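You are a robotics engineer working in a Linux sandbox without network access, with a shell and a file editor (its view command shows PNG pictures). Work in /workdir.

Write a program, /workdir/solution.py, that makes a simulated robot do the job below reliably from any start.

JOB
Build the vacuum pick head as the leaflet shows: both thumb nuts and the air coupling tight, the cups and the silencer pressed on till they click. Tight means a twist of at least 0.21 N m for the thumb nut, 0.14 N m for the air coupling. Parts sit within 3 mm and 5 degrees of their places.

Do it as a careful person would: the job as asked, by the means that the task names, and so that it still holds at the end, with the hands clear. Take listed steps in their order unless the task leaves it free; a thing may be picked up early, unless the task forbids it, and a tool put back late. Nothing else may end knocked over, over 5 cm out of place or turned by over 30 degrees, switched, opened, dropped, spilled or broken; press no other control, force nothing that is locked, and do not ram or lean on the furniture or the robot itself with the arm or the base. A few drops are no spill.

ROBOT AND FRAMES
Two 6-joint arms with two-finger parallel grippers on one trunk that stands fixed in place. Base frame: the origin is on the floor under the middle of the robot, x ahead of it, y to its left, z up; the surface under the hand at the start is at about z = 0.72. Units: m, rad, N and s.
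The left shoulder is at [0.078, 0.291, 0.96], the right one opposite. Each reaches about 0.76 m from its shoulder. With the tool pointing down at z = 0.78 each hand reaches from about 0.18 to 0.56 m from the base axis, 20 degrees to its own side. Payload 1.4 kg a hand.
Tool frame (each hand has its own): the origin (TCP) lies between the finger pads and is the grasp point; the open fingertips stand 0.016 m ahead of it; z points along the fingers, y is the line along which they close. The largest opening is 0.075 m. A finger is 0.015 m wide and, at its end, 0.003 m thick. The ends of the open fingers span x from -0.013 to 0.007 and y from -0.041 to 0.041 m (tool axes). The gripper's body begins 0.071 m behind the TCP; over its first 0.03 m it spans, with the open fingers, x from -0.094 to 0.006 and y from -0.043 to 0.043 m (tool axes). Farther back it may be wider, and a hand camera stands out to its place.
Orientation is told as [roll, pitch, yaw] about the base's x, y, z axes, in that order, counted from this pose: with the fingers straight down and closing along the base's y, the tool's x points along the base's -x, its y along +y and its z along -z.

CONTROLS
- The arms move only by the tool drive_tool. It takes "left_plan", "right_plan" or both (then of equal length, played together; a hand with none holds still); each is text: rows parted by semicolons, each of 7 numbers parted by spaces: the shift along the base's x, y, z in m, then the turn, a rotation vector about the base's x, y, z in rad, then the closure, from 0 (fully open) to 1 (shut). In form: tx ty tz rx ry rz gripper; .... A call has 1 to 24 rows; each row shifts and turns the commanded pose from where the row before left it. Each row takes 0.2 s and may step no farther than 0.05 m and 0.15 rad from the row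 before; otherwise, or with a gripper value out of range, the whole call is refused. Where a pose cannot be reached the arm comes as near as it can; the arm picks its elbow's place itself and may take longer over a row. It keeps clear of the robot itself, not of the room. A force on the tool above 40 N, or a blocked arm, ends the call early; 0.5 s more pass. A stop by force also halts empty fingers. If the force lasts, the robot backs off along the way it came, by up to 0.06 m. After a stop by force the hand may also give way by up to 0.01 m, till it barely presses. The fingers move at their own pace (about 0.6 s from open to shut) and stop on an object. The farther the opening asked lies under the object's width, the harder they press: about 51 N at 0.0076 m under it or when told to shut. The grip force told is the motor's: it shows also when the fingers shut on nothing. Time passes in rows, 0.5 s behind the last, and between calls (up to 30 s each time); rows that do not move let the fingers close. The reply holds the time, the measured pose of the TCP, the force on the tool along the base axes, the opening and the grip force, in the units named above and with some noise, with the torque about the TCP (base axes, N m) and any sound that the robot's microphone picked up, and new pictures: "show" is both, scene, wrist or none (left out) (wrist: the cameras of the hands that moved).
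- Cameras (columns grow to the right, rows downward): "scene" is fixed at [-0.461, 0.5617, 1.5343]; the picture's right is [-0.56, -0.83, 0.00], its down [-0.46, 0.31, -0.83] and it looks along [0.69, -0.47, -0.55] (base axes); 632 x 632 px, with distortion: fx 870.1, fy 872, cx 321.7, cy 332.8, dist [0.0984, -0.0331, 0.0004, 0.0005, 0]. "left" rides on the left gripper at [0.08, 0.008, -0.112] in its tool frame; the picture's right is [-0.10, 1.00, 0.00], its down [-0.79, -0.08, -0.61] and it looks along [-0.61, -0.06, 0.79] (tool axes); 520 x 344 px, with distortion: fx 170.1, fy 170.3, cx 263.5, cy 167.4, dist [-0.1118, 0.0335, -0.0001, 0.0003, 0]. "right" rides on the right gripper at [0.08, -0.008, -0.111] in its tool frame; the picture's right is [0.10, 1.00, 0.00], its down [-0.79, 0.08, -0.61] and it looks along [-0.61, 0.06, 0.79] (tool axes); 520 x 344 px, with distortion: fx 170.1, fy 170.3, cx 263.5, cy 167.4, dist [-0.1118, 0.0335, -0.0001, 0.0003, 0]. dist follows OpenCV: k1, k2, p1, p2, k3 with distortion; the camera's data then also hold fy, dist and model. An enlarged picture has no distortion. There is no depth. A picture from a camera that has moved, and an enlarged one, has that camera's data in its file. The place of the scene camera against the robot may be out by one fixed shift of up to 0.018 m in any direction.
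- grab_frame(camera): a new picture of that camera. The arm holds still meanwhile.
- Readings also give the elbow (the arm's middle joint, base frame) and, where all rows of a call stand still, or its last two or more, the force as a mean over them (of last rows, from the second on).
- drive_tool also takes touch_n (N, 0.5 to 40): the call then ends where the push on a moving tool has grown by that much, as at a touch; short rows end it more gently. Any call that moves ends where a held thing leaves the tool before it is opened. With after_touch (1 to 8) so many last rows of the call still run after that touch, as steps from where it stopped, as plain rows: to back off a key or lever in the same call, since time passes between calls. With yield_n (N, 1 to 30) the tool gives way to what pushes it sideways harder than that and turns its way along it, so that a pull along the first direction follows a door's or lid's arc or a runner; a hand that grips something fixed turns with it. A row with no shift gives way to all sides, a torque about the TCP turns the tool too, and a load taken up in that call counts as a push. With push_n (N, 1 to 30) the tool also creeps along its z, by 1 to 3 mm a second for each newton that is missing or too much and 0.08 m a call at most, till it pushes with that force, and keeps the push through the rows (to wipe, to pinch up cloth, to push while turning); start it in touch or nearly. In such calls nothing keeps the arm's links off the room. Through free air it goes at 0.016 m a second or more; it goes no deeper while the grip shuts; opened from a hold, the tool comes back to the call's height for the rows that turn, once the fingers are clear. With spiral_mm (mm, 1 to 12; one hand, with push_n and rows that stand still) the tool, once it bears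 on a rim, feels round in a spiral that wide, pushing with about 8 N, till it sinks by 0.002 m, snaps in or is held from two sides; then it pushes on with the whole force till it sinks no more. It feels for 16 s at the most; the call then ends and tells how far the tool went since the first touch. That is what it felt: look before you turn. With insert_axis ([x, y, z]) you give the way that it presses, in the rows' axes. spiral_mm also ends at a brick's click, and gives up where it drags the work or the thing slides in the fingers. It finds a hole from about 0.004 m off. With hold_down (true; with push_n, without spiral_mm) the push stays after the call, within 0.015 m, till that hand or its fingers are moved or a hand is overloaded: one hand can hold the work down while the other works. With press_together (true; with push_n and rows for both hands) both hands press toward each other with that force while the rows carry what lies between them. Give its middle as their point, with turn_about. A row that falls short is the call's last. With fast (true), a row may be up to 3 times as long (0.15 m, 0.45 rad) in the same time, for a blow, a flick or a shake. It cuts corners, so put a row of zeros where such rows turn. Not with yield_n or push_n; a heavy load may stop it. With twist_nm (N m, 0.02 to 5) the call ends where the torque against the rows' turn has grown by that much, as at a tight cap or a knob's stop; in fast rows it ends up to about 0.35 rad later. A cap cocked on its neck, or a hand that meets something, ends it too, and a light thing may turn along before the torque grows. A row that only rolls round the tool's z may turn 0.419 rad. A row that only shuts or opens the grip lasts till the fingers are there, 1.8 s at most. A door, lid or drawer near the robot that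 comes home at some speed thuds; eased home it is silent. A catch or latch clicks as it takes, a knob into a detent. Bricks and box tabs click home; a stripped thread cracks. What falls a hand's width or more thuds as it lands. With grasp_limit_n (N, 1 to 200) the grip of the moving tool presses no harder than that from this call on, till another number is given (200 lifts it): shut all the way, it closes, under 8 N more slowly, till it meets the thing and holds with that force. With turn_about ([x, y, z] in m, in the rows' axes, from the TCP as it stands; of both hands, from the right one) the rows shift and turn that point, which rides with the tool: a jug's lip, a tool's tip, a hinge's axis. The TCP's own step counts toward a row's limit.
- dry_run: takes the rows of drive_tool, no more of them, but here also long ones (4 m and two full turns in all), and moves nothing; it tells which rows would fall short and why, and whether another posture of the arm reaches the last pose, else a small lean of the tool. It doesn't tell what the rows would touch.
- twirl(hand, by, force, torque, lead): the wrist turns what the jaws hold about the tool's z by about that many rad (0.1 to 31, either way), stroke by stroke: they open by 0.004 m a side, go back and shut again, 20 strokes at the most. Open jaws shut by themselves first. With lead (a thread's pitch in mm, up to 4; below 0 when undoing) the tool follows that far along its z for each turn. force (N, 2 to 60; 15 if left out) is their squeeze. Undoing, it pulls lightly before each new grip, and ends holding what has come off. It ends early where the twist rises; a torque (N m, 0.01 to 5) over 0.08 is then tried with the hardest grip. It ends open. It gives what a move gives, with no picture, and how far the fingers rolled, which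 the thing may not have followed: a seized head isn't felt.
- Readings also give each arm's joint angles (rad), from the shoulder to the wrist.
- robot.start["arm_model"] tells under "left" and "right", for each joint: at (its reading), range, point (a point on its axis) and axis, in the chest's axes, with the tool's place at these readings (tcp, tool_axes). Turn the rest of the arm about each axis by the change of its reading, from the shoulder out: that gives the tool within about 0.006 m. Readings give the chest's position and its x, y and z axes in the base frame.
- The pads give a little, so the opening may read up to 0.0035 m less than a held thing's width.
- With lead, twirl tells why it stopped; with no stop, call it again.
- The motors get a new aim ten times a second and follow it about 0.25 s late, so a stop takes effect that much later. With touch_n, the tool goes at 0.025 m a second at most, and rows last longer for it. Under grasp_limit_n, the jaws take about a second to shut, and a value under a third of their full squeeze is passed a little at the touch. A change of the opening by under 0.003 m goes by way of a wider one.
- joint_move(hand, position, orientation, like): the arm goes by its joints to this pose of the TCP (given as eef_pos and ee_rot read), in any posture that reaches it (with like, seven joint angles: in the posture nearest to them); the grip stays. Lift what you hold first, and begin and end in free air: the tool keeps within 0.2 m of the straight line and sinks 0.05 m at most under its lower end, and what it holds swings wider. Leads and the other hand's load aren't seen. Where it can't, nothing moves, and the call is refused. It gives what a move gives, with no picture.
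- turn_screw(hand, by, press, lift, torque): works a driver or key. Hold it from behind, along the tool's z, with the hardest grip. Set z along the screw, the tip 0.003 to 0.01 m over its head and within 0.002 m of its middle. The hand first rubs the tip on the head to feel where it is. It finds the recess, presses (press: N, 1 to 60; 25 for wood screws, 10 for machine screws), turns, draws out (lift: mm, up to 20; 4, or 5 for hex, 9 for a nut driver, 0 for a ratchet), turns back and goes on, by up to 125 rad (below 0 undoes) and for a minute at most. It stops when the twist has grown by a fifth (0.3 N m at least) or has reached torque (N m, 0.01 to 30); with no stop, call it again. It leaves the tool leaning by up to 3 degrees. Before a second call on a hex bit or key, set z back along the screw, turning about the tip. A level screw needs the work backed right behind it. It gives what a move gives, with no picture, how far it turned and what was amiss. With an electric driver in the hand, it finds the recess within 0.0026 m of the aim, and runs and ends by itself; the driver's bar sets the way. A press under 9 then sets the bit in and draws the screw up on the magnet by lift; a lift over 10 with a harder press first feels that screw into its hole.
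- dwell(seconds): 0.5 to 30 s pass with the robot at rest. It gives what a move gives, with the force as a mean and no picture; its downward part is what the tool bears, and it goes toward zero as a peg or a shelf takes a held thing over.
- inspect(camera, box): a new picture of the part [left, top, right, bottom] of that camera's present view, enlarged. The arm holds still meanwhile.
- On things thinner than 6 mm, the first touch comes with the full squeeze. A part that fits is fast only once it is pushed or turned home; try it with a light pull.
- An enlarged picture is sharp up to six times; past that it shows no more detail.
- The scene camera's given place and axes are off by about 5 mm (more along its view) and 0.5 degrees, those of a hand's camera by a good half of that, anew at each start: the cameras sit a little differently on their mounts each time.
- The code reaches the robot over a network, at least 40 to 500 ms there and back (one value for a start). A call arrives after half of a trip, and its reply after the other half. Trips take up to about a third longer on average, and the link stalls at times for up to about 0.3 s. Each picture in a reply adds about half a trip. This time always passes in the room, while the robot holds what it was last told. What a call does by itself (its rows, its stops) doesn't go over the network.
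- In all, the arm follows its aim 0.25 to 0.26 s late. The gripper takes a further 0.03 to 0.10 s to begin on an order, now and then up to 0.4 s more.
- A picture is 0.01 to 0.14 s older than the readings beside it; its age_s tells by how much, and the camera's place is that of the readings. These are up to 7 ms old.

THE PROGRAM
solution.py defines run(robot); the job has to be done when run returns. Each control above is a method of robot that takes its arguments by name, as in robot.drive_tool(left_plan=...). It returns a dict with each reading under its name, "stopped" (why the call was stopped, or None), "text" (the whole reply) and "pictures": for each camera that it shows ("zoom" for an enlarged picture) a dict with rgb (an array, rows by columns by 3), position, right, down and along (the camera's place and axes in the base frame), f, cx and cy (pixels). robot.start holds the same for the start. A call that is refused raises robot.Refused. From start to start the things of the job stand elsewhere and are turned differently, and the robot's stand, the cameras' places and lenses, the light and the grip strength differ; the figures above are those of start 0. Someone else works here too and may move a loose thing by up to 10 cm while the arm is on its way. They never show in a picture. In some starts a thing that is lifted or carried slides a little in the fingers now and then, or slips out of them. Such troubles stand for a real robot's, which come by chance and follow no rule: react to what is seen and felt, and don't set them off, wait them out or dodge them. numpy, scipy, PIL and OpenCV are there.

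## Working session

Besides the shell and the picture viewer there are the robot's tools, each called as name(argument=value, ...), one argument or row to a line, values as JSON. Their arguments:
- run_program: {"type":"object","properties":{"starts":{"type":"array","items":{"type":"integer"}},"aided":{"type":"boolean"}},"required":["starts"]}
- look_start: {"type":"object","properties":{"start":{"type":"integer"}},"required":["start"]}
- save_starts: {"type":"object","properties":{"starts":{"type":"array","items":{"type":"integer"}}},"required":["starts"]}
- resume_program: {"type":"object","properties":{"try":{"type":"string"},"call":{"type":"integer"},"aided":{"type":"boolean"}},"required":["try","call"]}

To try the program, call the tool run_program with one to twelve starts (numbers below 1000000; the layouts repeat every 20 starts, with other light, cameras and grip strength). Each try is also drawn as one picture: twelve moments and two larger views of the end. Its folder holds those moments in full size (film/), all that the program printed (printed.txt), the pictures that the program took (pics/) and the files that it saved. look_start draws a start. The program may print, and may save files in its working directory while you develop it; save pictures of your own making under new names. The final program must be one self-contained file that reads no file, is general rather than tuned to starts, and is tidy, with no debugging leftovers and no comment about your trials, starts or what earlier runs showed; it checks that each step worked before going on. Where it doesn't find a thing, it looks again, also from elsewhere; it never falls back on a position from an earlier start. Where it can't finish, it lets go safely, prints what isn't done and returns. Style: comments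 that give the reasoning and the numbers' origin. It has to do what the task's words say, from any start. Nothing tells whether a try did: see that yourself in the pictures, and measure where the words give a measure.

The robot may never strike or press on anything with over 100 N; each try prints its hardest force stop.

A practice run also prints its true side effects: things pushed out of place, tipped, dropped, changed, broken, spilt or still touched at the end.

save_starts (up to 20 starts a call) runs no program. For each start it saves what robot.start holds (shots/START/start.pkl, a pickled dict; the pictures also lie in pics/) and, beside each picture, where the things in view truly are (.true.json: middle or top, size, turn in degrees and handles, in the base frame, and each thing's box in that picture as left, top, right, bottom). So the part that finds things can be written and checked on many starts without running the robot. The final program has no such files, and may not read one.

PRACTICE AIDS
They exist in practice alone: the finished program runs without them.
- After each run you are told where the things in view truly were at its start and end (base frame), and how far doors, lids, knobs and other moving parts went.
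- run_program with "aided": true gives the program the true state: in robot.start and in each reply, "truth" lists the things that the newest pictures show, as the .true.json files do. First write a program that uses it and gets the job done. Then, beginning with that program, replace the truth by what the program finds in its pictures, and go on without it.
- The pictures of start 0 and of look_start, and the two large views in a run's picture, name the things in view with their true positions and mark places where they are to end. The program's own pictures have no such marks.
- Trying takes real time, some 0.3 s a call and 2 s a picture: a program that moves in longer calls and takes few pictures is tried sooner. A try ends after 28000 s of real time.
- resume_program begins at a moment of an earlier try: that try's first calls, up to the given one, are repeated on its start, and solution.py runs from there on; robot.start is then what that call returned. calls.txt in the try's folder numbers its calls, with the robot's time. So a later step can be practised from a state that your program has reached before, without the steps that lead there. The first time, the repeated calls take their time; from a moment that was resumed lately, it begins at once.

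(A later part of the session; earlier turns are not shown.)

```bash
cd /workdir; cat src/p55*; cat src/p60*
```

```text
# ---------------------------------------------------------------- the job

EASY_REACH = 0.555  # m from an arm's axis, at which a place needs about 24 degrees of lean
# A lying part is taken with the tool leant toward its foot, as far as the table lets the camera down.
# Leant back by the rest of a right angle, the tool then holds it upright.
RAISING_LEANS = np.array([46, 40]) * DEG
ROLLS = np.array([0, -10, 10, -20, 20, -28, 28]) * DEG
SURVEY_SPOTS = {"left": [(0.37, 0.27), (0.58, 0.27), (0.37, 0)], "right": [(0.37, -0.27), (0.58, -0.27), (0.53, 0)]}
SURVEY_BOX = [153, 10, 373, 156]  # the part of the view above the fingers


class Job(Fitter):
    """Decides what is done next, and by which hand."""

    def __init__(self, robot):
        super().__init__(robot)
        self.steps = [[Place(STEM, x, 0, 0, -20) for x in HOLES],  # in the leaflet's order
                      [Place(KEEPER, 0, 0, 26, 4)],
                      [Place(NUT, x, 0, 24, 12) for x in STUDS],
                      [Place(CUP, x, 0, 34, 26) for x in HOLES],
                      [Place(COUPLING, *AIR_IN, 0, -8.8)],
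                      [Place(SILENCER, *EXHAUST, 0, -12)]]
        self.places = sum(self.steps, [])
        self.surveys = 0
        self.origin = None  # where the manifold was found

    def seat(self, place):
        """A part as it would stand in the room at that place."""
        return Thing(place.shape, self.belief.manifold @ place.frame)

    # ---- finding out where everything is

    def prepare(self):
        for hand in self.hands:
            hand.park()
        self.belief.place_manifold(flat_pose(0.5, 0, 0, 0), 50, 10)  # the middle of what the hands reach
        for hand in self.hands:
            self.use(hand)
            hand.calibrate_eye()
            if hand is self.hands[0]:
                self.find_manifold()
            self.persist(self.calibrate_arm)
        self.survey()
        self.origin = self.belief.manifold

    def find_manifold(self):
        """Searches 17 cm round the manifold's believed place, from several sides if need be."""
        believed = self.belief.manifold
        for swing, tilt in ((0, 25), (35, 30), (-35, 30), (0, 45)):
            if self.hand.face(believed[:3, 3], swing, tilt, 0.34):
                shot = self.manifold_shot(0.1)
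                found = self.search_manifold(shot, 0.17, np.arange(-180, 180, 5), 2.5 * MM)
                self.belief.place_manifold(shot.camera @ found, 50, 10)
                if self.fit_manifold(self.manifold_shot(0.04), 0.03, least=0.75):
                    return
                self.belief.place_manifold(believed, 50, 10)
        raise Trouble("the manifold is not found")

    def calibrate_arm(self):
        """Looks at the manifold from postures like those of the work, which shows how the joints are off."""
        hand, seen = self.hand, 0
        for along, swing, tilt, distance in ((0, 0, 25, 0.3), (0.07, 0, 30, 0.25), (0.07, 50, 25, 0.23),
                                             (0, -45, 40, 0.23), (-0.05, 10, 50, 0.23)):
            manifold = self.belief.manifold
            point = manifold[:3, 3] + manifold[:3, 0] * np.sign(manifold[1, 0]) * hand.sign * along
            if hand.face(point, swing, tilt, distance):
                span = 0.015 if seen else 0.05
                seen += self.fit_manifold(self.manifold_shot(span + 0.01), span, least=0.75)
        if seen < 3:
            raise Trouble(f"the {hand.side} hand does not see the manifold")

    def survey(self):
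        """Takes stock of the loose parts, each time from other sides."""
        swings = [(-40, 40), (-15, 60), (-60, 15)][self.surveys % 3]
        self.surveys += 1
        shots = []
        for hand in sorted(self.hands, key=lambda hand: hand is not self.hand):
            self.use(hand)
            for spot in SURVEY_SPOTS[hand.side]:
                shots += [hand.picture(SURVEY_BOX) for swing in swings if hand.face(np.r_[spot, TRAY_TOP], swing, 30, 0.36)]
                swings = swings[::-1]
        KEEP_SURVEY(self, shots)  #DBG
        bench = self.bench
        bench.loose = []
        bench.take_stock(Survey(shots), self.lacking())
        for thing in [thing for thing in bench.loose if not bench.in_tray(thing) and thing.shape is not KEEPER]:
            bench.loose.remove(thing)
            self.examine(thing.middle, self.stray_shapes())
        for point in bench.clutter() if self.stray_shapes() else []:
            self.examine(point, self.stray_shapes())
            if not self.stray_shapes():
                break
        STOCK(self); STATE(self, "survey")  #DBG

    def lacking(self):
        """How many parts of each shape are neither in their places nor known to lie about."""
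        return Counter(place.shape for place in self.places if not place.thing) - Counter(thing.shape for thing in self.bench.loose)

    def stray_shapes(self):
        return [shape for shape in self.lacking() if shape is not KEEPER]

    # ---- planning

    def ways_to_take(self, place, margin, rolls):
        """Yields (cost, hand, part, grip, yaw) for the ways to take a part for this place.

        Best is a grip that also suits the place. Otherwise the part will be set down and taken anew,
        which costs 10 each time.
        """
        shape, seat = place.shape, self.seat(place)
        things = [thing for thing in self.bench.loose if thing.shape is shape]
        on_manifold = [thing for thing in things if self.bench.floor(thing.waist) > TABLE + 30 * MM]
        things = on_manifold or things  # those are in the way
        for hand, lean, end in itertools.product(self.hands, LEANS, seat.yaws() or [None]):
            # The long plate is not swung round on its way.
            yaws = lambda thing: [thing.suited(end)] if shape is KEEPER else []
            putting = self.bench.gripping(hand, seat, Grip(lean, CLOSE_MARGIN), yaws(seat))[0]
            for thing in things:
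                for waist, roll in itertools.product(shape.waists if thing.lies else [shape.waist], rolls if thing.lies else [0]):
                    grip = Grip(lean, margin, waist, roll)
                    cost, yaw = self.bench.gripping(hand, thing, grip, yaws(thing))
                    cost += 2 * (lean + abs(roll)) + 2 * hand.distance(thing.waist) + 0.5 * (waist != shape.waist)
                    yield cost + (min(putting, 10) if thing.stands else 20 if thing.lies else 30), hand, thing, grip, yaw
        for hand, lean, thing in itertools.product(self.hands, RAISING_LEANS, things):
            if not thing.stands:
                grip = Grip(lean, margin, shape.waist)
                cost, yaw = self.bench.gripping(hand, thing, grip, thing.yaws()[:1])
                yield cost - 2 * lean + (12 if thing.lies else 22), hand, thing, grip, yaw

    def take(self, place):
        """Picks up a part for this place; with less margin, or rolled aside, only if nothing else will do."""
        for margin, rolls in ((LOOSE_MARGIN, [0]), (CLOSE_MARGIN, ROLLS)):
            ways = [way for way in self.ways_to_take(place, margin, rolls) if way[0] < math.inf]
            if ways:
                _, hand, thing, grip, yaw = min(ways, key=lambda way: way[0] + 10 * place.failures[way[1], way[3]])
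                SAY("plan", str(place), hand.side, _, thing.waist, thing.frame[:3, 2], yaw / DEG, "lean", grip.lean / DEG, grip.margin * 1e3, grip.waist * 1e3, "roll", grip.roll / DEG)  #DBG
                place.tried = hand, grip
                self.use(hand)
                return self.pick(thing, grip, yaw)
        hemmed = [thing for thing in self.bench.loose if thing.shape is place.shape and thing.examined]
        if not hemmed:
            raise Missing(f"no {place.shape.name} is found within reach")
        self.rake(hemmed[0])

    def fetch(self, place):
        """Gets a part into a hand that can bring it to the place. Returns the tool's yaw for that."""
        for _ in range(8):
            if not self.hand.held:
                self.take(place)
            if self.hand.held:
                hand, seat = self.hand, self.seat(place)
                yaws = seat.yaws() and [seat.suited(heading(hand.load[:3, 0]))]
                _, yaw = self.bench.stance(hand, lambda yaw: hand.holding(flat_pose(*seat.frame[:3, 3], yaw)),
                                           2 * place.shape.grip_radius + CLOSE_MARGIN, yaws=yaws, least=-0.02)
                if yaw is not None:
                    return yaw
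                self.lay_aside(self.nearer_hand(seat.waist))
        raise Trouble(f"no grip suits {place}")

    def lay_aside(self, taker):
        """Sets the held part down for that hand to take, as nearly upright as the grip allows."""
        hand, shape = self.hand, self.hand.held.shape
        for frame in self.rests(taker):
            opening = 2 * shape.radius + LOOSE_MARGIN
            if self.bench.stance(hand, lambda _: hand.holding(frame), opening, yaws=[heading(frame[:3, 1]) - 90 * DEG])[0] < 3:
                return self.set_down(frame)
        raise Trouble(f"there is no place to set the {shape.name} down")

    def rests(self, taker):
        """Yields frames at which the held part could be let go, the best first."""
        hand, shape = self.hand, self.hand.held.shape
        if shape is KEEPER:
            home = self.bench.keeper_home
            yield flat_pose(*home.frame[:3, 3], home.suited(heading(hand.load[:3, 0])))
            return
        spots = self.bench.free_spots(shape.radius + 20 * MM)
        spots = spots[np.minimum(hand.distance(spots), taker.distance(spots)) > 0.24]
        spots = spots[np.argsort(np.maximum(hand.distance(spots), taker.distance(spots)))][:60]
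        held_at = tilt_of(DOWN @ hand.held.frame[:3, :3])  # its tilt under an upright tool
        for tilt in np.r_[np.unique([0, shape.sway / 2, shape.sway]), np.array([90, 100, 180]) * DEG] * np.sign(held_at):
            if abs(tilt - held_at) > 55 * DEG:
                continue  # leant that far, the hand is sure to meet the table
            lying = 60 * DEG < abs(tilt) < 120 * DEG
            for swing, spot in itertools.product(sorted(np.arange(-160, 181, 20) * DEG, key=abs), spots[::1 + lying]):
                yaw = hand.bearing(spot) + swing + math.pi * (lying and tilt < 0)  # a lying part's foot goes ahead
                thing = Thing(shape, resting(shape, spot, leaning(yaw, tilt)))
                raising = lambda: self.bench.gripping(hand, thing, Grip(RAISING_LEANS[0], waist=shape.waist), thing.yaws()[:1])[0]
                # Turned far it cannot be raised, but it is out of the hand and can be turned farther.
                if abs(tilt) < 60 * DEG or abs(swing) > 90 * DEG or raising() < 1.5:
                    yield hand.clear_of_table(thing.frame)

    def stroke_for(self, place):
        """The hand, the grip and the two yaws of the longest stroke that turns a part at its place."""
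        seat, blocks = self.seat(place), self.bench.blocks(place.thing)
        points = hand_points(2 * place.shape.grip_radius + SWING_MARGIN)
        strokes = []
        for hand in self.hands:
            swings = np.arange(100, -101, -10)
            yaws = hand.bearing(seat.waist) + swings * DEG
            for lean in LEANS:
                grip = Grip(lean, SWING_MARGIN)
                targets = [grip.pose(seat, yaw) for yaw in yaws]
                room = [self.bench.room(carry(target, points), blocks) if hand.slack_at(target) > 0.06 else 0
                        for target in targets]
                # The hand comes down in the middle of the stroke.
                entries = [hand.slack_at(shifted(target, 40 * MM * UP)) > 0 for target in targets]
                for first in range(len(yaws)):
                    for last in range(first + 3, min(first + 15, len(yaws))):
                        least = min(room[first:last + 1])
                        if least > 0.5 * MM and entries[(first + last) // 2]:
                            # Long, centred on the arm's direction, upright, and 3 mm clear of all else.
                            worth = (swings[first] - swings[last] - 0.1 * abs(swings[first] + swings[last])
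                                     - 2 * lean / DEG - 15 * max(0, 3 - least / MM))
                            strokes.append((worth, hand, grip, yaws[[first, last]]))
        if not strokes:
            raise Trouble(f"no hand can turn {place}")
        return max(strokes, key=lambda stroke: stroke[0])[1:]

    # ---- working

    def work(self):
        self.prepare()
        self.persist(self.draw_near)
        for step in self.steps:
            # The farthest place first: it needs the most lean, which the nearest part allows best.
            hand = min(self.hands, key=lambda hand: sum(
                hand.distance(thing.waist) for thing in self.bench.loose if thing.shape is step[0].shape))
            for place in sorted(step, key=lambda place: -hand.distance(self.seat(place).waist)):
                self.persist(lambda: self.fill(place), place)

    def persist(self, action, place=None):
        """Tries an action up to six times, and takes stock anew between the tries."""
        for attempt in range(6):
            try:
                if attempt:
                    self.recover(place, keep_hold=attempt % 2)
                return action()
            except Trouble as trouble:
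                print(f"Not yet: {trouble}.")
                if place:
                    place.failures[place.tried] += 1
                SAY("TROUBLE", trouble); STATE(self, trouble)  #DBG
        raise Trouble("six tries in a row have failed")

    def draw_near(self):
        """Drags the manifold toward the arms if its places need much lean, by well under 5 cm and 30 degrees."""
        seats = np.array([place.frame[:3, 3] for place in self.places])
        blocks = self.bench.surroundings()

        def cost(shift, spin):
            frame = shifted(self.origin, (-shift, 0, 0)) @ flat_pose(0, 0, 0, spin)
            farthest = np.min([hand.distance(carry(frame, seats)) for hand in self.hands], axis=0).max()
            blocked = beside(carry(frame, MANIFOLD_EDGES[:, :3]), blocks)[0].min() < 12 * MM
            return max(farthest, EASY_REACH) + 0.25 * shift + 0.02 * abs(spin) + blocked * (shift > 0), frame

        goal = min([cost(0, 0)] + [cost(shift * MM, spin * DEG) for shift in (24, 32, 40) for spin in range(-15, 16, 5)],
                   key=lambda choice: choice[0])[1]
        for _ in range(4):
            way_of = lambda stud: ((goal - self.belief.manifold) @ stud.frame)[:3, 3]
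            stud = max(self.bench.fitted, key=lambda stud: norm(way_of(stud)))
            if norm(way_of(stud)) < 12 * MM:
                return
            stances = [(*self.bench.gripping(hand, self.bench.placed(stud), Grip(lean), without=stud), lean, hand)
                       for hand in self.hands for lean in LEANS]
            _, yaw, lean, hand = min(stances, key=lambda stance: stance[0] + 2 * stance[2])
            if yaw is None:
                return
            self.use(hand)
            self.pull(stud, Grip(lean), yaw, way_of(stud))

    def fill(self, place):
        if not place.thing:
            self.insert(place, self.fetch(place))
        if place.shape in TIGHT:
            hand, grip, yaws = self.stroke_for(place)
            SAY("strokes", hand.side, grip.lean / DEG, (yaws - hand.bearing(self.seat(place).waist)) / DEG)  #DBG
            self.use(hand)
            self.screw(place, grip, yaws)
        height = self.height_over_seat(place)
        if height > (1.2 if place.shape in TIGHT else 2.2) * MM:  # the measure scatters by 0.3 mm, and 0.5 on the cups
            raise Trouble(f"{place} stands {height / MM:.0f} mm too high")
        place.done = True
        DONE(self, place, height)  #DBG

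    def back_off(self):
        """Takes the hand straight up out of whatever it was doing."""
        hand = self.hand
        with suppress(Trouble):  # the robot may tell of a slip only at the next move
            hand.relax()
        if not hand.held:
            hand.grip(min(FULL_OPENING, hand.opening + CLOSE_MARGIN))
        if hand.pose[2, 3] < TRAVEL_HEIGHT - 0.03:
            hand.move(hand.eased(shifted(hand.pose, UP * 45 * MM)), stride=12 * MM)

    def recover(self, place, keep_hold):
        """Finds out afresh how things stand. A part that is still held may be put down, as its grip may be to blame."""
        self.back_off()
        self.find_manifold()
        if self.hand.held:
            if not keep_hold:
                self.lay_aside(self.hand)
        elif place and not self.review(place):
            self.survey()

    def review(self, place):
        """Whether a part is seen at this place. One that is not down there counts as loose again."""
        seat = self.seat(place)
        self.use(self.nearer_hand(seat.waist))
        self.hand.face(seat.waist, 0, 45, 0.2)
        if place.thing:
            self.bench.fitted.remove(place.thing)
            place.thing = None
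        try:
            height = self.height_over_seat(place)
        except Missing:
            return False
        if height < (place.depth - 2 * MM if place.shape in TIGHT else 2 * MM):
            self.occupy(place, height)
        else:
            self.bench.loose.append(Thing(place.shape, shifted(self.seat(place).frame, UP * height)))
        return True

    def leave(self):
        """Puts down what is still held, and takes the hands clear."""
        self.back_off()
        if self.hand.held:
            self.lay_aside(self.hand)
        self.hand.park()
def run(robot):
    job = Job(robot)
    START(job, robot)  #DBG
    for stage in (job.work, job.leave):
        try:
            stage()
        except (Trouble, robot.Refused) as trouble:
            print(f"Stopped: {trouble}.")
        except Exception: import traceback; print(traceback.format_exc()[-1500:])  #DBG
    left = [str(place) for place in job.places if not place.done]
    print("Not done: " + "; ".join(left) + "." if left else "The pick head is built.")
    SAVE()  #DBG
```

```bash
cd /workdir; sed -n 1,290p src/p50*
```

```text
# ---------------------------------------------------------------- what a hand does with one part

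LEANS = np.arange(0, 41, 8) * DEG  # a lean gains about 4 mm of reach for each degree
FULL_GRIP = 200  # as a limit on the grip force, this lifts the limit
# The search reaches (pixels) of a fit from a guess that is good to some millimetres, or to one.
WIDE, NARROW = (20, 14, 10, 7, 5, 3, 2, 2), (6, 4, 3, 2, 2)


class Place:
    """Where a part belongs on the manifold, in mm: its foot is first guided at entry and ends at seat."""

    def __init__(self, shape, x, y, entry, seat):
        self.shape, self.frame = shape, pose(np.array([x, y, seat]) * MM)
        self.depth = (entry - seat) * MM
        self.thing = None  # the part, once it is there
        self.tried = None  # the hand and the grip that last took a part for it
        self.failures = Counter()  # of each such pair
        self.done = False

    def __str__(self):
        return f"the {self.shape.name} at {self.frame[0, 3] / MM:+.0f} mm along the manifold"


def fit_part(shot, shape, guess, cov, reaches, start=None):
    """Fits a part in a picture. The guess, the start and the result's place are frames of the room."""
    def model(frame):
        edges = unmasked(shot, frame, shape.edges(inv(frame)[:3, 3]), shot.mask)
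        return edges[in_sight(carry(shot.camera @ frame, edges[:, :3]), shot.camera[:3, 3], shot.obstacles)]

    seen = lambda frame: inv(shot.camera) @ frame
    fit = Fit(shot, seen(guess), cov, model, reaches, seen(guess if start is None else start))
    fit.place = shot.camera @ fit.frame
    return fit


def best_fit(fits):
    return max(fits, key=lambda fit: fit.share)


def outline_scores(shot, thing, shifts):
    """How well a part's edges agree with the picture (up to 1) after each of these shifts.

    A step counts across an edge, and counts against it along the edge.
    """
    frame = inv(shot.camera) @ thing.frame
    edges = thing.shape.edges(inv(frame)[:3, 3])[::2]
    pixels, normals = edge_normals(shot, frame, edges)
    cell = 1.2 * MM * shot.focal / frame[2, 3]
    moves = shot.pixels(carry(inv(shot.camera), thing.frame[:3, 3] + shifts)) - shot.pixels(frame[:3, 3])
    cells, index = np.unique((moves / cell).round(), axis=0, return_inverse=True)
    value = lambda way: shot.sample(edges[:, 9], pixels + cell * (cells[:, None] + way))
    across, along = (np.nan_to_num(value(way) - value(-way)) for way in (normals, normals[:, ::-1] * (1, -1)))
    rises = np.where(edges[:, 10] == 0, np.abs(across), across * edges[:, 10]) - np.abs(along)
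    return (np.clip(rises / 0.1, 0, 1).sum(axis=1) / (len(edges) + 20))[index.ravel()]


def sought(shot, thing, span=12):
    """The better of the fits that begin at a loose part's place, and where its outline agrees best within the span (mm)."""
    shifts = np.mgrid[-span:span + 1:1.2, -span:span + 1:1.2, 0:1].reshape(3, -1).T * MM
    shift = shifts[(outline_scores(shot, thing, shifts) - 4 * norm(shifts, axis=1)).argmax()]
    cov = thing.doubt + spread(0.7, 0.3)  # from one posture to the next the arm's own place is in doubt too
    return best_fit([fit_part(shot, thing.shape, thing.frame, cov, WIDE, shifted(thing.frame, way)) for way in (0, shift)])


def tumbled(shots, shape, spot):
    """How a part stands or lies within 2 cm of a spot on its floor: (the share of its edges found, the part).

    Its outline is sought at many tilts and headings. The best find of each sector is fitted to all pictures in turn.
    """
    shifts = np.mgrid[-21:22:1.5, -21:22:1.5, -12:13:3].reshape(3, -1).T * MM
    sectors = [([0], [0]), ([180], [0])] + [
        (tilts, range(first, first + width, 15))
        for tilts, width in (([80, 100], 30), ([30, 60], 90), ([120, 150], 90)) for first in range(0, 360, width)]
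    starts = []
    for tilts, yaws in sectors:
        guesses = [Thing(shape, resting(shape, spot, leaning(yaw * DEG, tilt * DEG))) for tilt in tilts for yaw in yaws]
        scores = np.array([sum(outline_scores(shot, guess, shifts) for shot in shots) for guess in guesses])
        scores -= 15 * np.abs(shifts[:, 2])  # it may lie on something's edge, but seldom does
        guess, shift = np.unravel_index(scores.argmax(), scores.shape)
        starts.append(Thing(shape, shifted(guesses[guess].frame, shifts[shift])))
    results = []
    for thing in starts:
        thing.doubt = spread_about(thing.frame, pose(thing.waist), 3, 8)
        fits = []
        for shot in shots * 2:
            fits.append(sought(shot, thing, 6))
            if fits[-1].hits:
                thing.frame, thing.doubt = fits[-1].place, fits[-1].cov
        hits, sought_for = np.sum([(fit.least_share * len(fit.edges), len(fit.edges)) for fit in fits[len(shots):]], axis=0)
        # A few edges are found anywhere. A part neither floats nor sinks into what it lies on,
        # and one with its middle in an obstacle is a part that is known already.
        room, middle = (clearance(points, shots[0].obstacles + [PLATFORM]) for points in (thing.hull, thing.middle[None]))
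        results.append((hits / (sought_for + 40) - 30 * max(0, abs(room) - 7 * MM) - (middle < -2 * MM), thing))
    return max(results, key=lambda result: result[0])


class Crank:
    """Swings a hand about the axis of a part on its thread. at(yaw) gives the tool's pose.

    The camera's weight bends the soft wrist differently at each yaw, by up to 3 mm at the fingers.
    So the commands' lead is learnt with open jaws, in the middle of the stroke and at both ends.
    """

    def __init__(self, hand, at, yaws):
        self.hand, self.at = hand, at
        self.stations = np.linspace(*yaws, 3)
        self.leads = np.tile(hand.lead, (3, 1))
        self.yaw = self.stations[1]
        for end in (2, 0):
            self.swing(self.stations[end], 0.12)
            self.leads[end] = hand.command - hand.joints

    def swing(self, last, step, **options):
        """Turns to that yaw in rows of that step (rad). Returns whether the twist has stopped it."""
        hand = self.hand
        lead = np.polyfit(self.stations, self.leads, 2)
        joints, path = hand.joints, [hand.command] if "opening" in options else []
        for yaw in np.linspace(self.yaw, last, int(abs(last - self.yaw) / step) + 2)[1:]:
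            joints = hand.reach(self.at(yaw), joints)
            path.append(joints + np.polyval(lead, yaw))
        stopped = hand.drive(path, **options)
        self.yaw = last + gap(self.at(last), hand.pose)[5] * stopped
        return stopped

    def wind_back(self, opening):
        """Opens, and goes to the beginning of the stroke."""
        hand, target = self.hand, self.at(self.stations[0])
        self.swing(self.stations[0], 0.12, opening=opening)
        hand.lead = self.leads[0] + 0.3 * (hand.command - hand.joints - self.leads[0])
        for _ in range(5):
            if norm(gap(hand.pose, target)[:3]) > 1.5 * MM:
                hand.correct(target)
        self.leads[0] = hand.lead

    def tighten(self, least):
        """Turns on in ever smaller steps. Returns whether the part got surely that tight before the stroke ended.

        The joint's own friction adds about 0.08 N m to the twist that is read, which also scatters by 0.04.
        So the fewer readings are taken together, the wider the margin. The manifold turns along at 0.55 N m.
        """
        twists = [0] * 40 + [self.hand.twist]
        while self.yaw > self.stations[2]:
            self.swing(self.yaw - np.interp(twists[-1], (0.12, 0.14, 0.24), (0.06, 0.03, 0.02)), 0.12, still=1)
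            twists.append(self.hand.twist)
            SAY("tighten", self.hand.twist, (self.hand.command - self.hand.joints) * 1e3, TRUE(None, self.hand.pose))  #DBG
            if any(np.mean(twists[-count:]) > least + margin for count, margin in ((1, 0.25), (3, 0.16), (40, 0.09))):
                return True
        return False


class Fitter:
    """Works with one hand at a time, while the other one is parked."""

    def __init__(self, robot):
        self.belief = Belief()
        self.bench = Bench(self.belief)
        self.hands = [Hand(robot, side, self.belief) for side in ("right", "left")]
        self.hand = self.hands[0]

    def use(self, hand):
        if hand is not self.hand:
            self.hand.park()
            self.hand = hand

    def nearer_hand(self, point):
        return min(self.hands, key=lambda hand: hand.distance(point))

    # ---- seeing

    def manifold_shot(self, margin, place=None):
        """A picture of the manifold, or of a place and the 13 cm of the bar next to it."""
        points = np.c_[MANIFOLD_OUTLINE, np.zeros(len(MANIFOLD_OUTLINE))] * MM
        if place and place.shape is not KEEPER:
            middle = np.clip(place.frame[0, 3] / MM, -75, 75)
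            points = np.vstack([np.array([(middle + x, y, 0) for x in (-65, 65) for y in (-20, 20)]) * MM,
                                carry(place.frame, place.shape.hull + UP * place.depth)])
        shot = self.hand.look(carry(self.belief.manifold, points), margin, 4)
        if self.hand.held:
            shot.hide(carry(self.hand.load, self.hand.held.shape.hull), 5)
        return shot

    def search_manifold(self, shot, span, yaws, cell):
        """The manifold's frame in the camera's, within that span and those yaws of where it is believed."""
        plane = inv(shot.camera) @ self.belief.manifold
        edges = self.bench.assembly_edges(shot, plane)
        if len(edges) < 50:
            return plane
        return search_plane(shot, plane, flattened(edges, inv(plane)[:3, 3]), span, yaws * DEG, cell)[1]

    def fit_manifold(self, shot, span=0.0, least=0.65, without=None):
        """Takes the manifold's place in a picture into the belief, if that least share of its edges is found."""
        start = inv(shot.camera) @ self.belief.manifold
        if span:
            start = self.search_manifold(shot, span, np.arange(-9, 10, 1.5), 1.5 * MM)
        edges = self.bench.assembly_edges(shot, start, without)
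        fit = self.hand.track_manifold(shot, lambda frame: edges, (8, 5, 3, 2, 2), start)
        SHOW("man", shot, [fit], span, fit.evidence[2] * U6, bad=fit.share < 0.78)  #DBG
        if fit.share < least or fit.hits < 60:
            return False
        self.belief.update(*fit.evidence)
        shot.camera = self.hand.camera
        return True

    def follow_manifold(self, shot, without=None):
        """The same for a manifold that may have been pushed a little."""
        if not self.fit_manifold(shot, without=without):
            self.belief.jostle_manifold(8, 3)
            if not self.fit_manifold(shot, 15 * MM, without=without):
                raise Missing("the manifold is not where it was")

    def see_load(self, cov=spread((0.5, 0.5, 0.3), 0.7)):
        """Finds how the part sits in the fingers, also after it has slid or swung between the pads."""
        hand, shape = self.hand, self.hand.held.shape
        shot = hand.look(carry(hand.load, shape.hull), 12 * MM)
        fit = fit_part(shot, shape, hand.load, cov, (10,) + NARROW)
        if fit.share < 0.75:
            slid = spread_about(hand.held.frame, pose(PAD), (4, 1, 4), (6, 10, 0.5))  # a cup also cocks, held by its lip
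            other = best_fit([
                fit_part(shot, shape, hand.load, slid, WIDE, hand.pose @ swing @ hand.held.frame @ pose(UP * slide * MM))
                for swing in (pose(PAD, turn((0, angle * DEG, 0))) @ pose(-PAD) for angle in (0, -12, 12))
                for slide in (0, -5, -10)])
            if other.share > max(fit.share + 0.12, 0.65):  # the freer fit always finds a little more
                fit = other
        SHOW("load", shot, [fit], shape.name, step_between(hand.load, fit.place) * U6, bad=fit.share < 0.75)  #DBG
        if fit.share < 0.5:
            raise Trouble(f"the {shape.name} is not seen properly in the {hand.side} hand")
        hand.hold(shape, inv(hand.pose) @ fit.place)

    def locate(self, thing):
        """Finds a loose part within 12 mm of its place. False if it had to be examined, which may change the plan."""
        shot = self.hand.look(thing.hull, 14 * MM, 5)
        shot.obstacles = self.bench.blocks_near(thing.waist, thing)
        fit = sought(shot, thing)
        SHOW("part", shot, [fit], thing.shape.name, gap(thing.frame, fit.place) * U6, bad=fit.share < 0.7 or not thing.stands)  #DBG
        if thing.examined and len(fit.edges) < 60:
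            return True  # it is hidden from here, but has been seen from three other sides
        if thing.shape is not KEEPER and not thing.examined:
            SAY("   upended", sought(shot, Thing(thing.shape, thing.upended())).share)  #DBG
            if fit.share < max(0.65, sought(shot, Thing(thing.shape, thing.upended())).share):
                self.bench.loose.remove(thing)
                self.examine(thing.middle, [thing.shape])
                return False
        if fit.share < 0.5:
            raise Missing(f"a {thing.shape.name} is not where it was")
        thing.frame, thing.doubt = fit.place, fit.cov
        return True

    def examine(self, point, shapes):
        """Looks at a point from three sides. If a part of one of these shapes is there, it counts as loose."""
        self.use(self.nearer_hand(point))
        shots = [self.hand.look(point, 48 * MM, 5) for swing in (-70, 0, 70) if self.hand.face(point, swing, 20, 0.23)]
        if not shots:
            return
        for shot in shots:
            shot.obstacles = self.bench.blocks_near(point)
        spot = np.r_[point[:2], self.bench.floor(point)]
        share, found = max((tumbled(shots, shape, spot) for shape in shapes), key=lambda result: result[0])
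        for shot in shots: SHOW("lying", shot, [sought(shot, found, 6)], found.shape.name, share, found.waist, found.frame[:3, 2], [s.name for s in shapes], bad=True)  #DBG
        if share > 0.48:  # parts come to 0.5 or more, other things to 0.44 at most
            found.examined = True
            self.bench.loose.append(found)

    def height_over_seat(self, place):
        """How far a part stands over its seat, as the hand's camera now sees it."""
        self.belief.jostle_manifold(0.5, 0.2)
        shot = self.manifold_shot(5 * MM, place)
        self.follow_manifold(shot, place.thing)
        seat, eye = self.belief.manifold @ place.frame, shot.camera[:3, 3]
        for other in map(self.bench.placed, self.bench.fitted):
            if place.shape is KEEPER and other.shape is not KEEPER or (
                    other.shape is not KEEPER and norm((other.waist - eye)[:2]) < norm((seat[:3, 3] - eye)[:2]) - 10 * MM):
                shot.hide(other.hull[other.hull[:, 2] > self.belief.manifold[2, 3]])
        deck = self.bench.deck(place) - place.frame[2, 3]
        model = lambda frame: unmasked(shot, frame, above(place.shape.edges(inv(frame)[:3, 3]), deck), shot.mask)
        guess = inv(shot.camera) @ seat
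        fit = best_fit([Fit(shot, guess, spread((0.3, 0.3, 10), (1, 1, 0.3)), model, (10,) + NARROW, guess @ pose(UP * height))
                        for height in np.arange(0, place.depth + 2 * MM, 3 * MM)])
        SHOW("seat", shot, [fit], place.shape.name, step_between(guess, fit.frame) * U6, bad=fit.share < 0.7)  #DBG
        if fit.share < 0.5:
            raise Missing(f"{place} is not seen there")
        return step_between(guess, fit.frame)[2]

    # ---- taking and letting go

    def hover(self, thing, target, grip):
        """Goes to where the open fingertips are 14 mm over a part. Returns the way back from the gripping pose."""
        rise = thing.hull[:, 2].max() - carry(target, TIPS)[:, 2].min() + 14 * MM
        rise = rise / math.cos(grip.roll) + math.tan(abs(grip.roll)) * grip.opening(thing.shape) / 2
        self.hand.travel(shifted(target, upward(target) * rise), opening=grip.opening(thing.shape))
        return rise
```

```bash
cd /workdir; sed -n 290,520p src/p50*
```

```text
        return rise

    def come_down(self, target, rise):
        self.hand.line_up(shifted(target, upward(target) * (rise - 8 * MM)), 2.5 * MM)
        self.hand.correct(shifted(target, upward(target) * 6 * MM), stride=12 * MM)
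        self.hand.line_up(target, 1.5 * MM, stride=4 * MM)

    def pick(self, thing, grip, yaw):
        """Takes a part, unless it proves to lie otherwise than was thought."""
        hand, shape = self.hand, thing.shape
        floor = self.bench.floor(thing.waist)
        rise = self.hover(thing, grip.pose(thing, yaw, floor), grip)
        if not self.locate(thing):
            return
        target = grip.pose(thing, thing.suited(yaw), floor)
        self.come_down(target, rise)
        SAY("grip", gap(hand.pose, target)[:3] * 1e3)  #DBG
        hand.grip(0, grasp_limit_n=FULL_GRIP)
        self.bench.loose.remove(thing)
        frame = inv(hand.pose) @ thing.frame
        frame[:3, 3] -= carry(frame, UP * grip.waist) * (0, 1, 0)  # the jaws have centred it
        hand.hold(shape, frame)
        hand.correct(shifted(hand.pose, UP * 25 * MM), stride=8 * MM)
        hand.move(hand.eased(shifted(hand.pose, UP * 45 * MM)))
        self.see_load(spread((0.7, 0.7, 0.5), 1.5))

    def let_go(self, top, opening):
        """Opens without sideways strain and rises till the fingertips are 15 mm over that height."""
        hand = self.hand
        hand.relax(1)  # a slack arm may float up by 2 mm, and take the part along
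        hand.held = None
        hand.grip(opening)
        rise = top + 15 * MM - carry(hand.pose, TIPS)[:, 2].min()
        if rise > 0:
            hand.move(hand.eased(shifted(hand.pose, UP * rise)), stride=12 * MM)

    def set_down(self, frame):
        """Puts the held part on the table at this frame."""
        hand, shape = self.hand, self.hand.held.shape
        at = lambda height: hand.holding(shifted(frame, UP * height * MM))
        hand.travel(at(20))
        with suppress(Trouble):  # one that cannot be seen has to be put down all the same
            self.see_load()
        for height in (10, 4, -2):
            hand.correct(at(height), stride=4 * MM)
        hand.press(2)
        thing = Thing(shape, hand.load)
        SAY("set down", gap(frame, hand.load) * U6)  #DBG
        self.let_go(thing.hull[:, 2].max(), 2 * shape.radius + LOOSE_MARGIN)
        # It comes to rest on its foot, its side or its head, whichever is nearest.
        tilt = round(tilt_of(thing.frame) / (90 * DEG)) * 90 * DEG
        spot = np.r_[thing.middle[:2], carry(frame, shape.hull)[:, 2].min()]
        self.bench.loose.append(Thing(shape, resting(shape, spot, leaning(heading(thing.frame[:3, 1]) - 90 * DEG, tilt))))

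    def rake(self, thing):
        """Drags a part that the fingers cannot get round toward the open, with their shut tips on its top."""
        bench, hull, floor = self.bench, thing.hull, self.bench.floor(thing.middle)
        self.use(self.nearer_hand(thing.middle))
        hand, top = self.hand, hull[hull[:, 2] > hull[:, 2].max() - 2 * MM].mean(axis=0)
        walls = [one for one in bench.blocks(thing) if one[-1] > floor]
        space = lambda way: sum(min(beside(hull + way * share, walls)[0].min(), 15 * MM) for share in (0.3, 0.6, 1))
        way = max((toward(yaw * DEG) * 30 * MM for yaw in range(0, 360, 15)),
                  key=lambda way: space(way) - 0.2 * hand.distance(top + way))
        touching = lambda yaw, lean: pose(top, tool_axes(yaw, lean)) @ pose(-TIPS.mean(axis=0))
        stances = [(*bench.stance(hand, lambda yaw: touching(yaw, lean), 0, thing), lean) for lean in LEANS]
        _, yaw, lean = min(stances, key=lambda stance: stance[0] + 2 * stance[2])
        if yaw is None:
            raise Trouble(f"the fingers cannot get at the {thing.shape.name}")
        target = touching(yaw, lean)
        SAY("rake", top, way * 1e3, yaw / DEG, lean / DEG, _)  #DBG
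        hand.travel(shifted(target, UP * 25 * MM), opening=0)
        self.come_down(target, 25 * MM)
        path = hand.route([shifted(target, share * way - UP * 2 * MM) for share in (0, 1)], 4 * MM)
        hand.drive(np.array(path) + hand.lead + hand.effort(4, top), still=1)
        SAY("raked", gap(target, hand.pose) * U6, hand.force)  #DBG
        self.let_go(top[2], 0)
        bench.loose.remove(thing)
        self.examine(thing.middle + way / 2, [thing.shape])

    # ---- fitting

    def occupy(self, place, height):
        """Notes that a part is in its place, that high over its seat."""
        place.thing = Thing(place.shape, place.frame @ pose(UP * height))
        self.bench.fitted.append(place.thing)

    def insert(self, place, yaw):
        """Brings the held part to its place, and lets go of it when it is in as far as it goes without turning."""
        hand, shape = self.hand, place.shape

        def entry(height=0):
            seat = Thing(shape, self.belief.manifold @ place.frame)
            return flat_pose(*(seat.frame[:3, 3] + UP * (place.depth + height * MM)), seat.suited(yaw))

        lift = 8 if shape is KEEPER else 0  # the stems' barbs stand that much over the shoulders that guide it
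        hand.travel(hand.holding(entry(18 + lift)))
        for _ in range(3):
            self.see_load()
            self.follow_manifold(self.manifold_shot(5 * MM, place))
            far = norm(gap(hand.load, entry())[:2]) > 8 * MM
            hand.line_up(hand.holding(entry((18 if far else 10) + lift)), 2 * MM)
            if not far:
                break
        hand.heard = ""
        hand.correct(hand.holding(entry(5 + lift)), stride=4 * MM)
        if shape is COUPLING:
            self.feel_in(self.feel_rim(entry()), 1.7 * MM)
        else:
            self.feel_in(entry(), {NUT: 2.2, KEEPER: 5}.get(shape, 3.2) * MM)
        if shape not in TIGHT:
            self.push_home(place, shifted(entry(), -UP * place.depth))
        self.occupy(place, place.depth - 3 * MM if shape in TIGHT else 0)
        self.let_go(self.bench.placed(place.thing).hull[:, 2].max() + lift * 3 * MM, 2 * shape.grip_radius + CLOSE_MARGIN)

    def feel_rim(self, entry):
        """The entry at the height at which the held part stands on the manifold's block, 12 mm beside its hole.

        A thread lets a part in by only 3.4 mm, and the pictures tell that height to no better than 2 mm.
        """
        hand, beside_hole = self.hand, shifted(entry, self.belief.manifold[:3, 0] * 12 * MM)
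        hand.correct(hand.holding(shifted(beside_hole, UP * 3 * MM)))
        hand.sink(shifted(beside_hole, -UP * 3.5 * MM))
        hand.press(3)
        SAY("rim", gap(entry, hand.load) * U6)  #DBG
        # The error is partly one of distance from the camera, so about half of it shows sideways too.
        sight = unit((entry - hand.camera)[:3, 3] * (1, 1, 0))
        return shifted(entry, gap(entry, hand.load)[2] * (UP - 0.45 * sight))

    def feel_in(self, entry, depth):
        """Lowers the held part until it is that deep under the entry.

        The holes forgive about 1 mm, and are seen to about as much. Where the part stays on the rim,
        the hole is not; it is then lifted and tried where the hole now most likely is.
        """
        spots = np.moveaxis(np.mgrid[-20:21, -20:21, 0:1][..., 0], 0, 2) * 0.25 * MM
        chance = np.exp(-0.5 * (norm(spots, axis=2) / (1.4 * MM)) ** 2)
        for _ in range(12):
            aim = shifted(entry, spots.reshape(-1, 3)[cv2.GaussianBlur(chance, (0, 0), 3).argmax()])
            self.hand.line_up(self.hand.holding(shifted(aim, UP * 2.5 * MM)), 1.2 * MM, stride=4 * MM)
            trace = [gap(entry, aim) * U6, gap(entry, self.hand.load) * U6]  #DBG
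            for rest in self.nudges(aim, depth):
                trace.append(gap(entry, rest) * U6)  #DBG
                way = gap(entry, rest)[:3]
                if -way[2] > depth:
                    if norm(way[:2]) > 5 * MM:
                        raise Trouble(f"the {self.hand.held.shape.name} has slid off beside its place")
                    SAY("in", _, " ".join("(%.1f %.1f %.1f|%.1f)" % tuple(w[[0, 1, 2, 5]]) for w in trace))  #DBG
                    return
                chance *= 1 - 0.5 * np.exp(-(norm((spots - way)[..., :2], axis=2) / MM) ** 4)
            SAY("not in", " ".join("(%.1f %.1f %.1f|%.1f)" % tuple(w[[0, 1, 2, 5]]) for w in trace))  #DBG
        raise Trouble(f"the {self.hand.held.shape.name} does not go in")

    def nudges(self, aim, depth):
        """Sets the held part down with about 4 N, and yields its frame after that and after each nudge.

        Friction holds it off the aim, so the command is moved farther and farther until it slides there.
        """
        hand, offset, spin = self.hand, np.zeros(3), 0
        for count in range(4):
            hand.sink(pose(aim[:3, 3] + offset - UP * (depth + 1.5 * MM), turn(UP * spin) @ aim[:3, :3]), min(count, 2))
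            if count and 1.2 * MM < gap(hand.load, aim)[2] < depth:
                hand.press(2 + 2 * count)  # it may be in already, and only rub on the wall
                hand.press(3)  # the hand bends by up to 0.3 mm for each newton, which would pass for depth
            yield hand.load
            miss = gap(hand.load, aim)
            way = miss[:3] * (1, 1, 0)
            offset += unit(way) * np.clip(1.3 * norm(way), 1.2 * MM, 3 * MM)  # more would drag the manifold along
            spin += miss[5]

    def push_home(self, place, seat):
        """Pushes ever harder until the part is down, and has clicked if it is one that clicks."""
        hand = self.hand
        hand.correct(hand.holding(shifted(seat, -UP * 3 * MM)), stride=5 * MM)
        for force in (4, 8, 14, 22):
            hand.press(force)
            SAY("pressed", force, gap(seat, hand.load) * U6, hand.heard)  #DBG
            if "snap" in hand.heard if place.shape in CLICKING else gap(seat, hand.load)[2] < 2 * MM:
                return
        if gap(seat, hand.load)[2] > place.depth / 2:
            raise Trouble(f"{place} does not go home")

    def screw(self, place, grip, yaws):
        """Runs a part down its thread in strokes from the first of the yaws to the last, and tightens it.

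        Fingertips that rub on the manifold feel just like the seat, so a second, higher grip has to confirm it.
        """
        hand, shape, thing = self.hand, place.shape, place.thing
        stroke = PITCH * (yaws[0] - yaws[1]) / (2 * math.pi)
        at = lambda yaw: grip.pose(self.bench.placed(thing), yaw)
        rise = self.hover(self.bench.placed(thing), at(np.mean(yaws)), grip)
        height = self.height_over_seat(place)
        thing.frame = place.frame @ pose(UP * height)
        self.come_down(at(np.mean(yaws)), rise)
        crank, snug, seems_tight = Crank(hand, at, yaws), height < 1.5 * MM, False
        while height > -2.5 * MM:  # the fingers lose up to a tenth of a stroke
            crank.wind_back(grip.opening(shape))
            SAY("stroke", height * 1e3, gap(at(yaws[0]), hand.pose) * U6, TRUE(shape, hand.pose))  #DBG
            hand.grip(0, grasp_limit_n=FULL_GRIP)
            if hand.opening < 1.6 * shape.grip_radius:
                raise Missing(f"{place} is not between the fingers")
            # The stop on the twist comes late, so the strokes that may meet the seat are slow.
            snug = snug or crank.swing(yaws[1], 0.12 if height > stroke + 0.5 * MM else 0.06, twist_nm=0.1)
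            SAY("   end", snug, hand.twist, (crank.yaw - yaws[1]) / DEG, gap(at(crank.yaw), hand.pose) * U6, TRUE(shape, hand.pose))  #DBG
            if snug or hand.twist > 0.15:
                tight = crank.tighten(TIGHT[shape])
                SAY("tight", tight, seems_tight, (yaws[0] - crank.yaw) / DEG)  #DBG
                if tight and seems_tight:
                    thing.frame = place.frame
                    return self.let_go(self.bench.placed(thing).hull[:, 2].max(), grip.opening(shape))
                snug, seems_tight = tight or hand.twist > 0.12, tight
            height -= stroke
            thing.frame = place.frame @ pose(UP * (max(height, 0) + 2 * MM * seems_tight))
        raise Trouble(f"{place} does not get tight")

    def pull(self, stud, grip, yaw, way):
        """Drags the manifold by one of its studs."""
        hand = self.hand
        rise = self.hover(self.bench.placed(stud), grip.pose(self.bench.placed(stud), yaw), grip)
        self.follow_manifold(self.manifold_shot(5 * MM))
        target = grip.pose(self.bench.placed(stud), yaw)
        self.come_down(target, rise)
        hand.grip(0, grasp_limit_n=FULL_GRIP)
        # The soft arm trails by about 12 mm under the manifold's friction.
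        hand.drive(np.array(hand.route([shifted(target, way + unit(way) * 12 * MM)], 6 * MM)) + hand.lead, still=1)
        # The bar turns about a point near its other stud.
        along, across, _ = gap(target, hand.pose)[:3] @ self.belief.manifold[:3, :3]
        self.belief.place_manifold(self.belief.manifold @ flat_pose(along, 0.45 * across, 0, 0.55 * across / stud.frame[0, 3]), 8, 3)
        SAY("pulled", way * 1e3, gap(target, hand.pose) * U6)  #DBG
        self.let_go(self.bench.placed(stud).hull[:, 2].max(), grip.opening(STUD))
        self.follow_manifold(self.manifold_shot(15 * MM))
```

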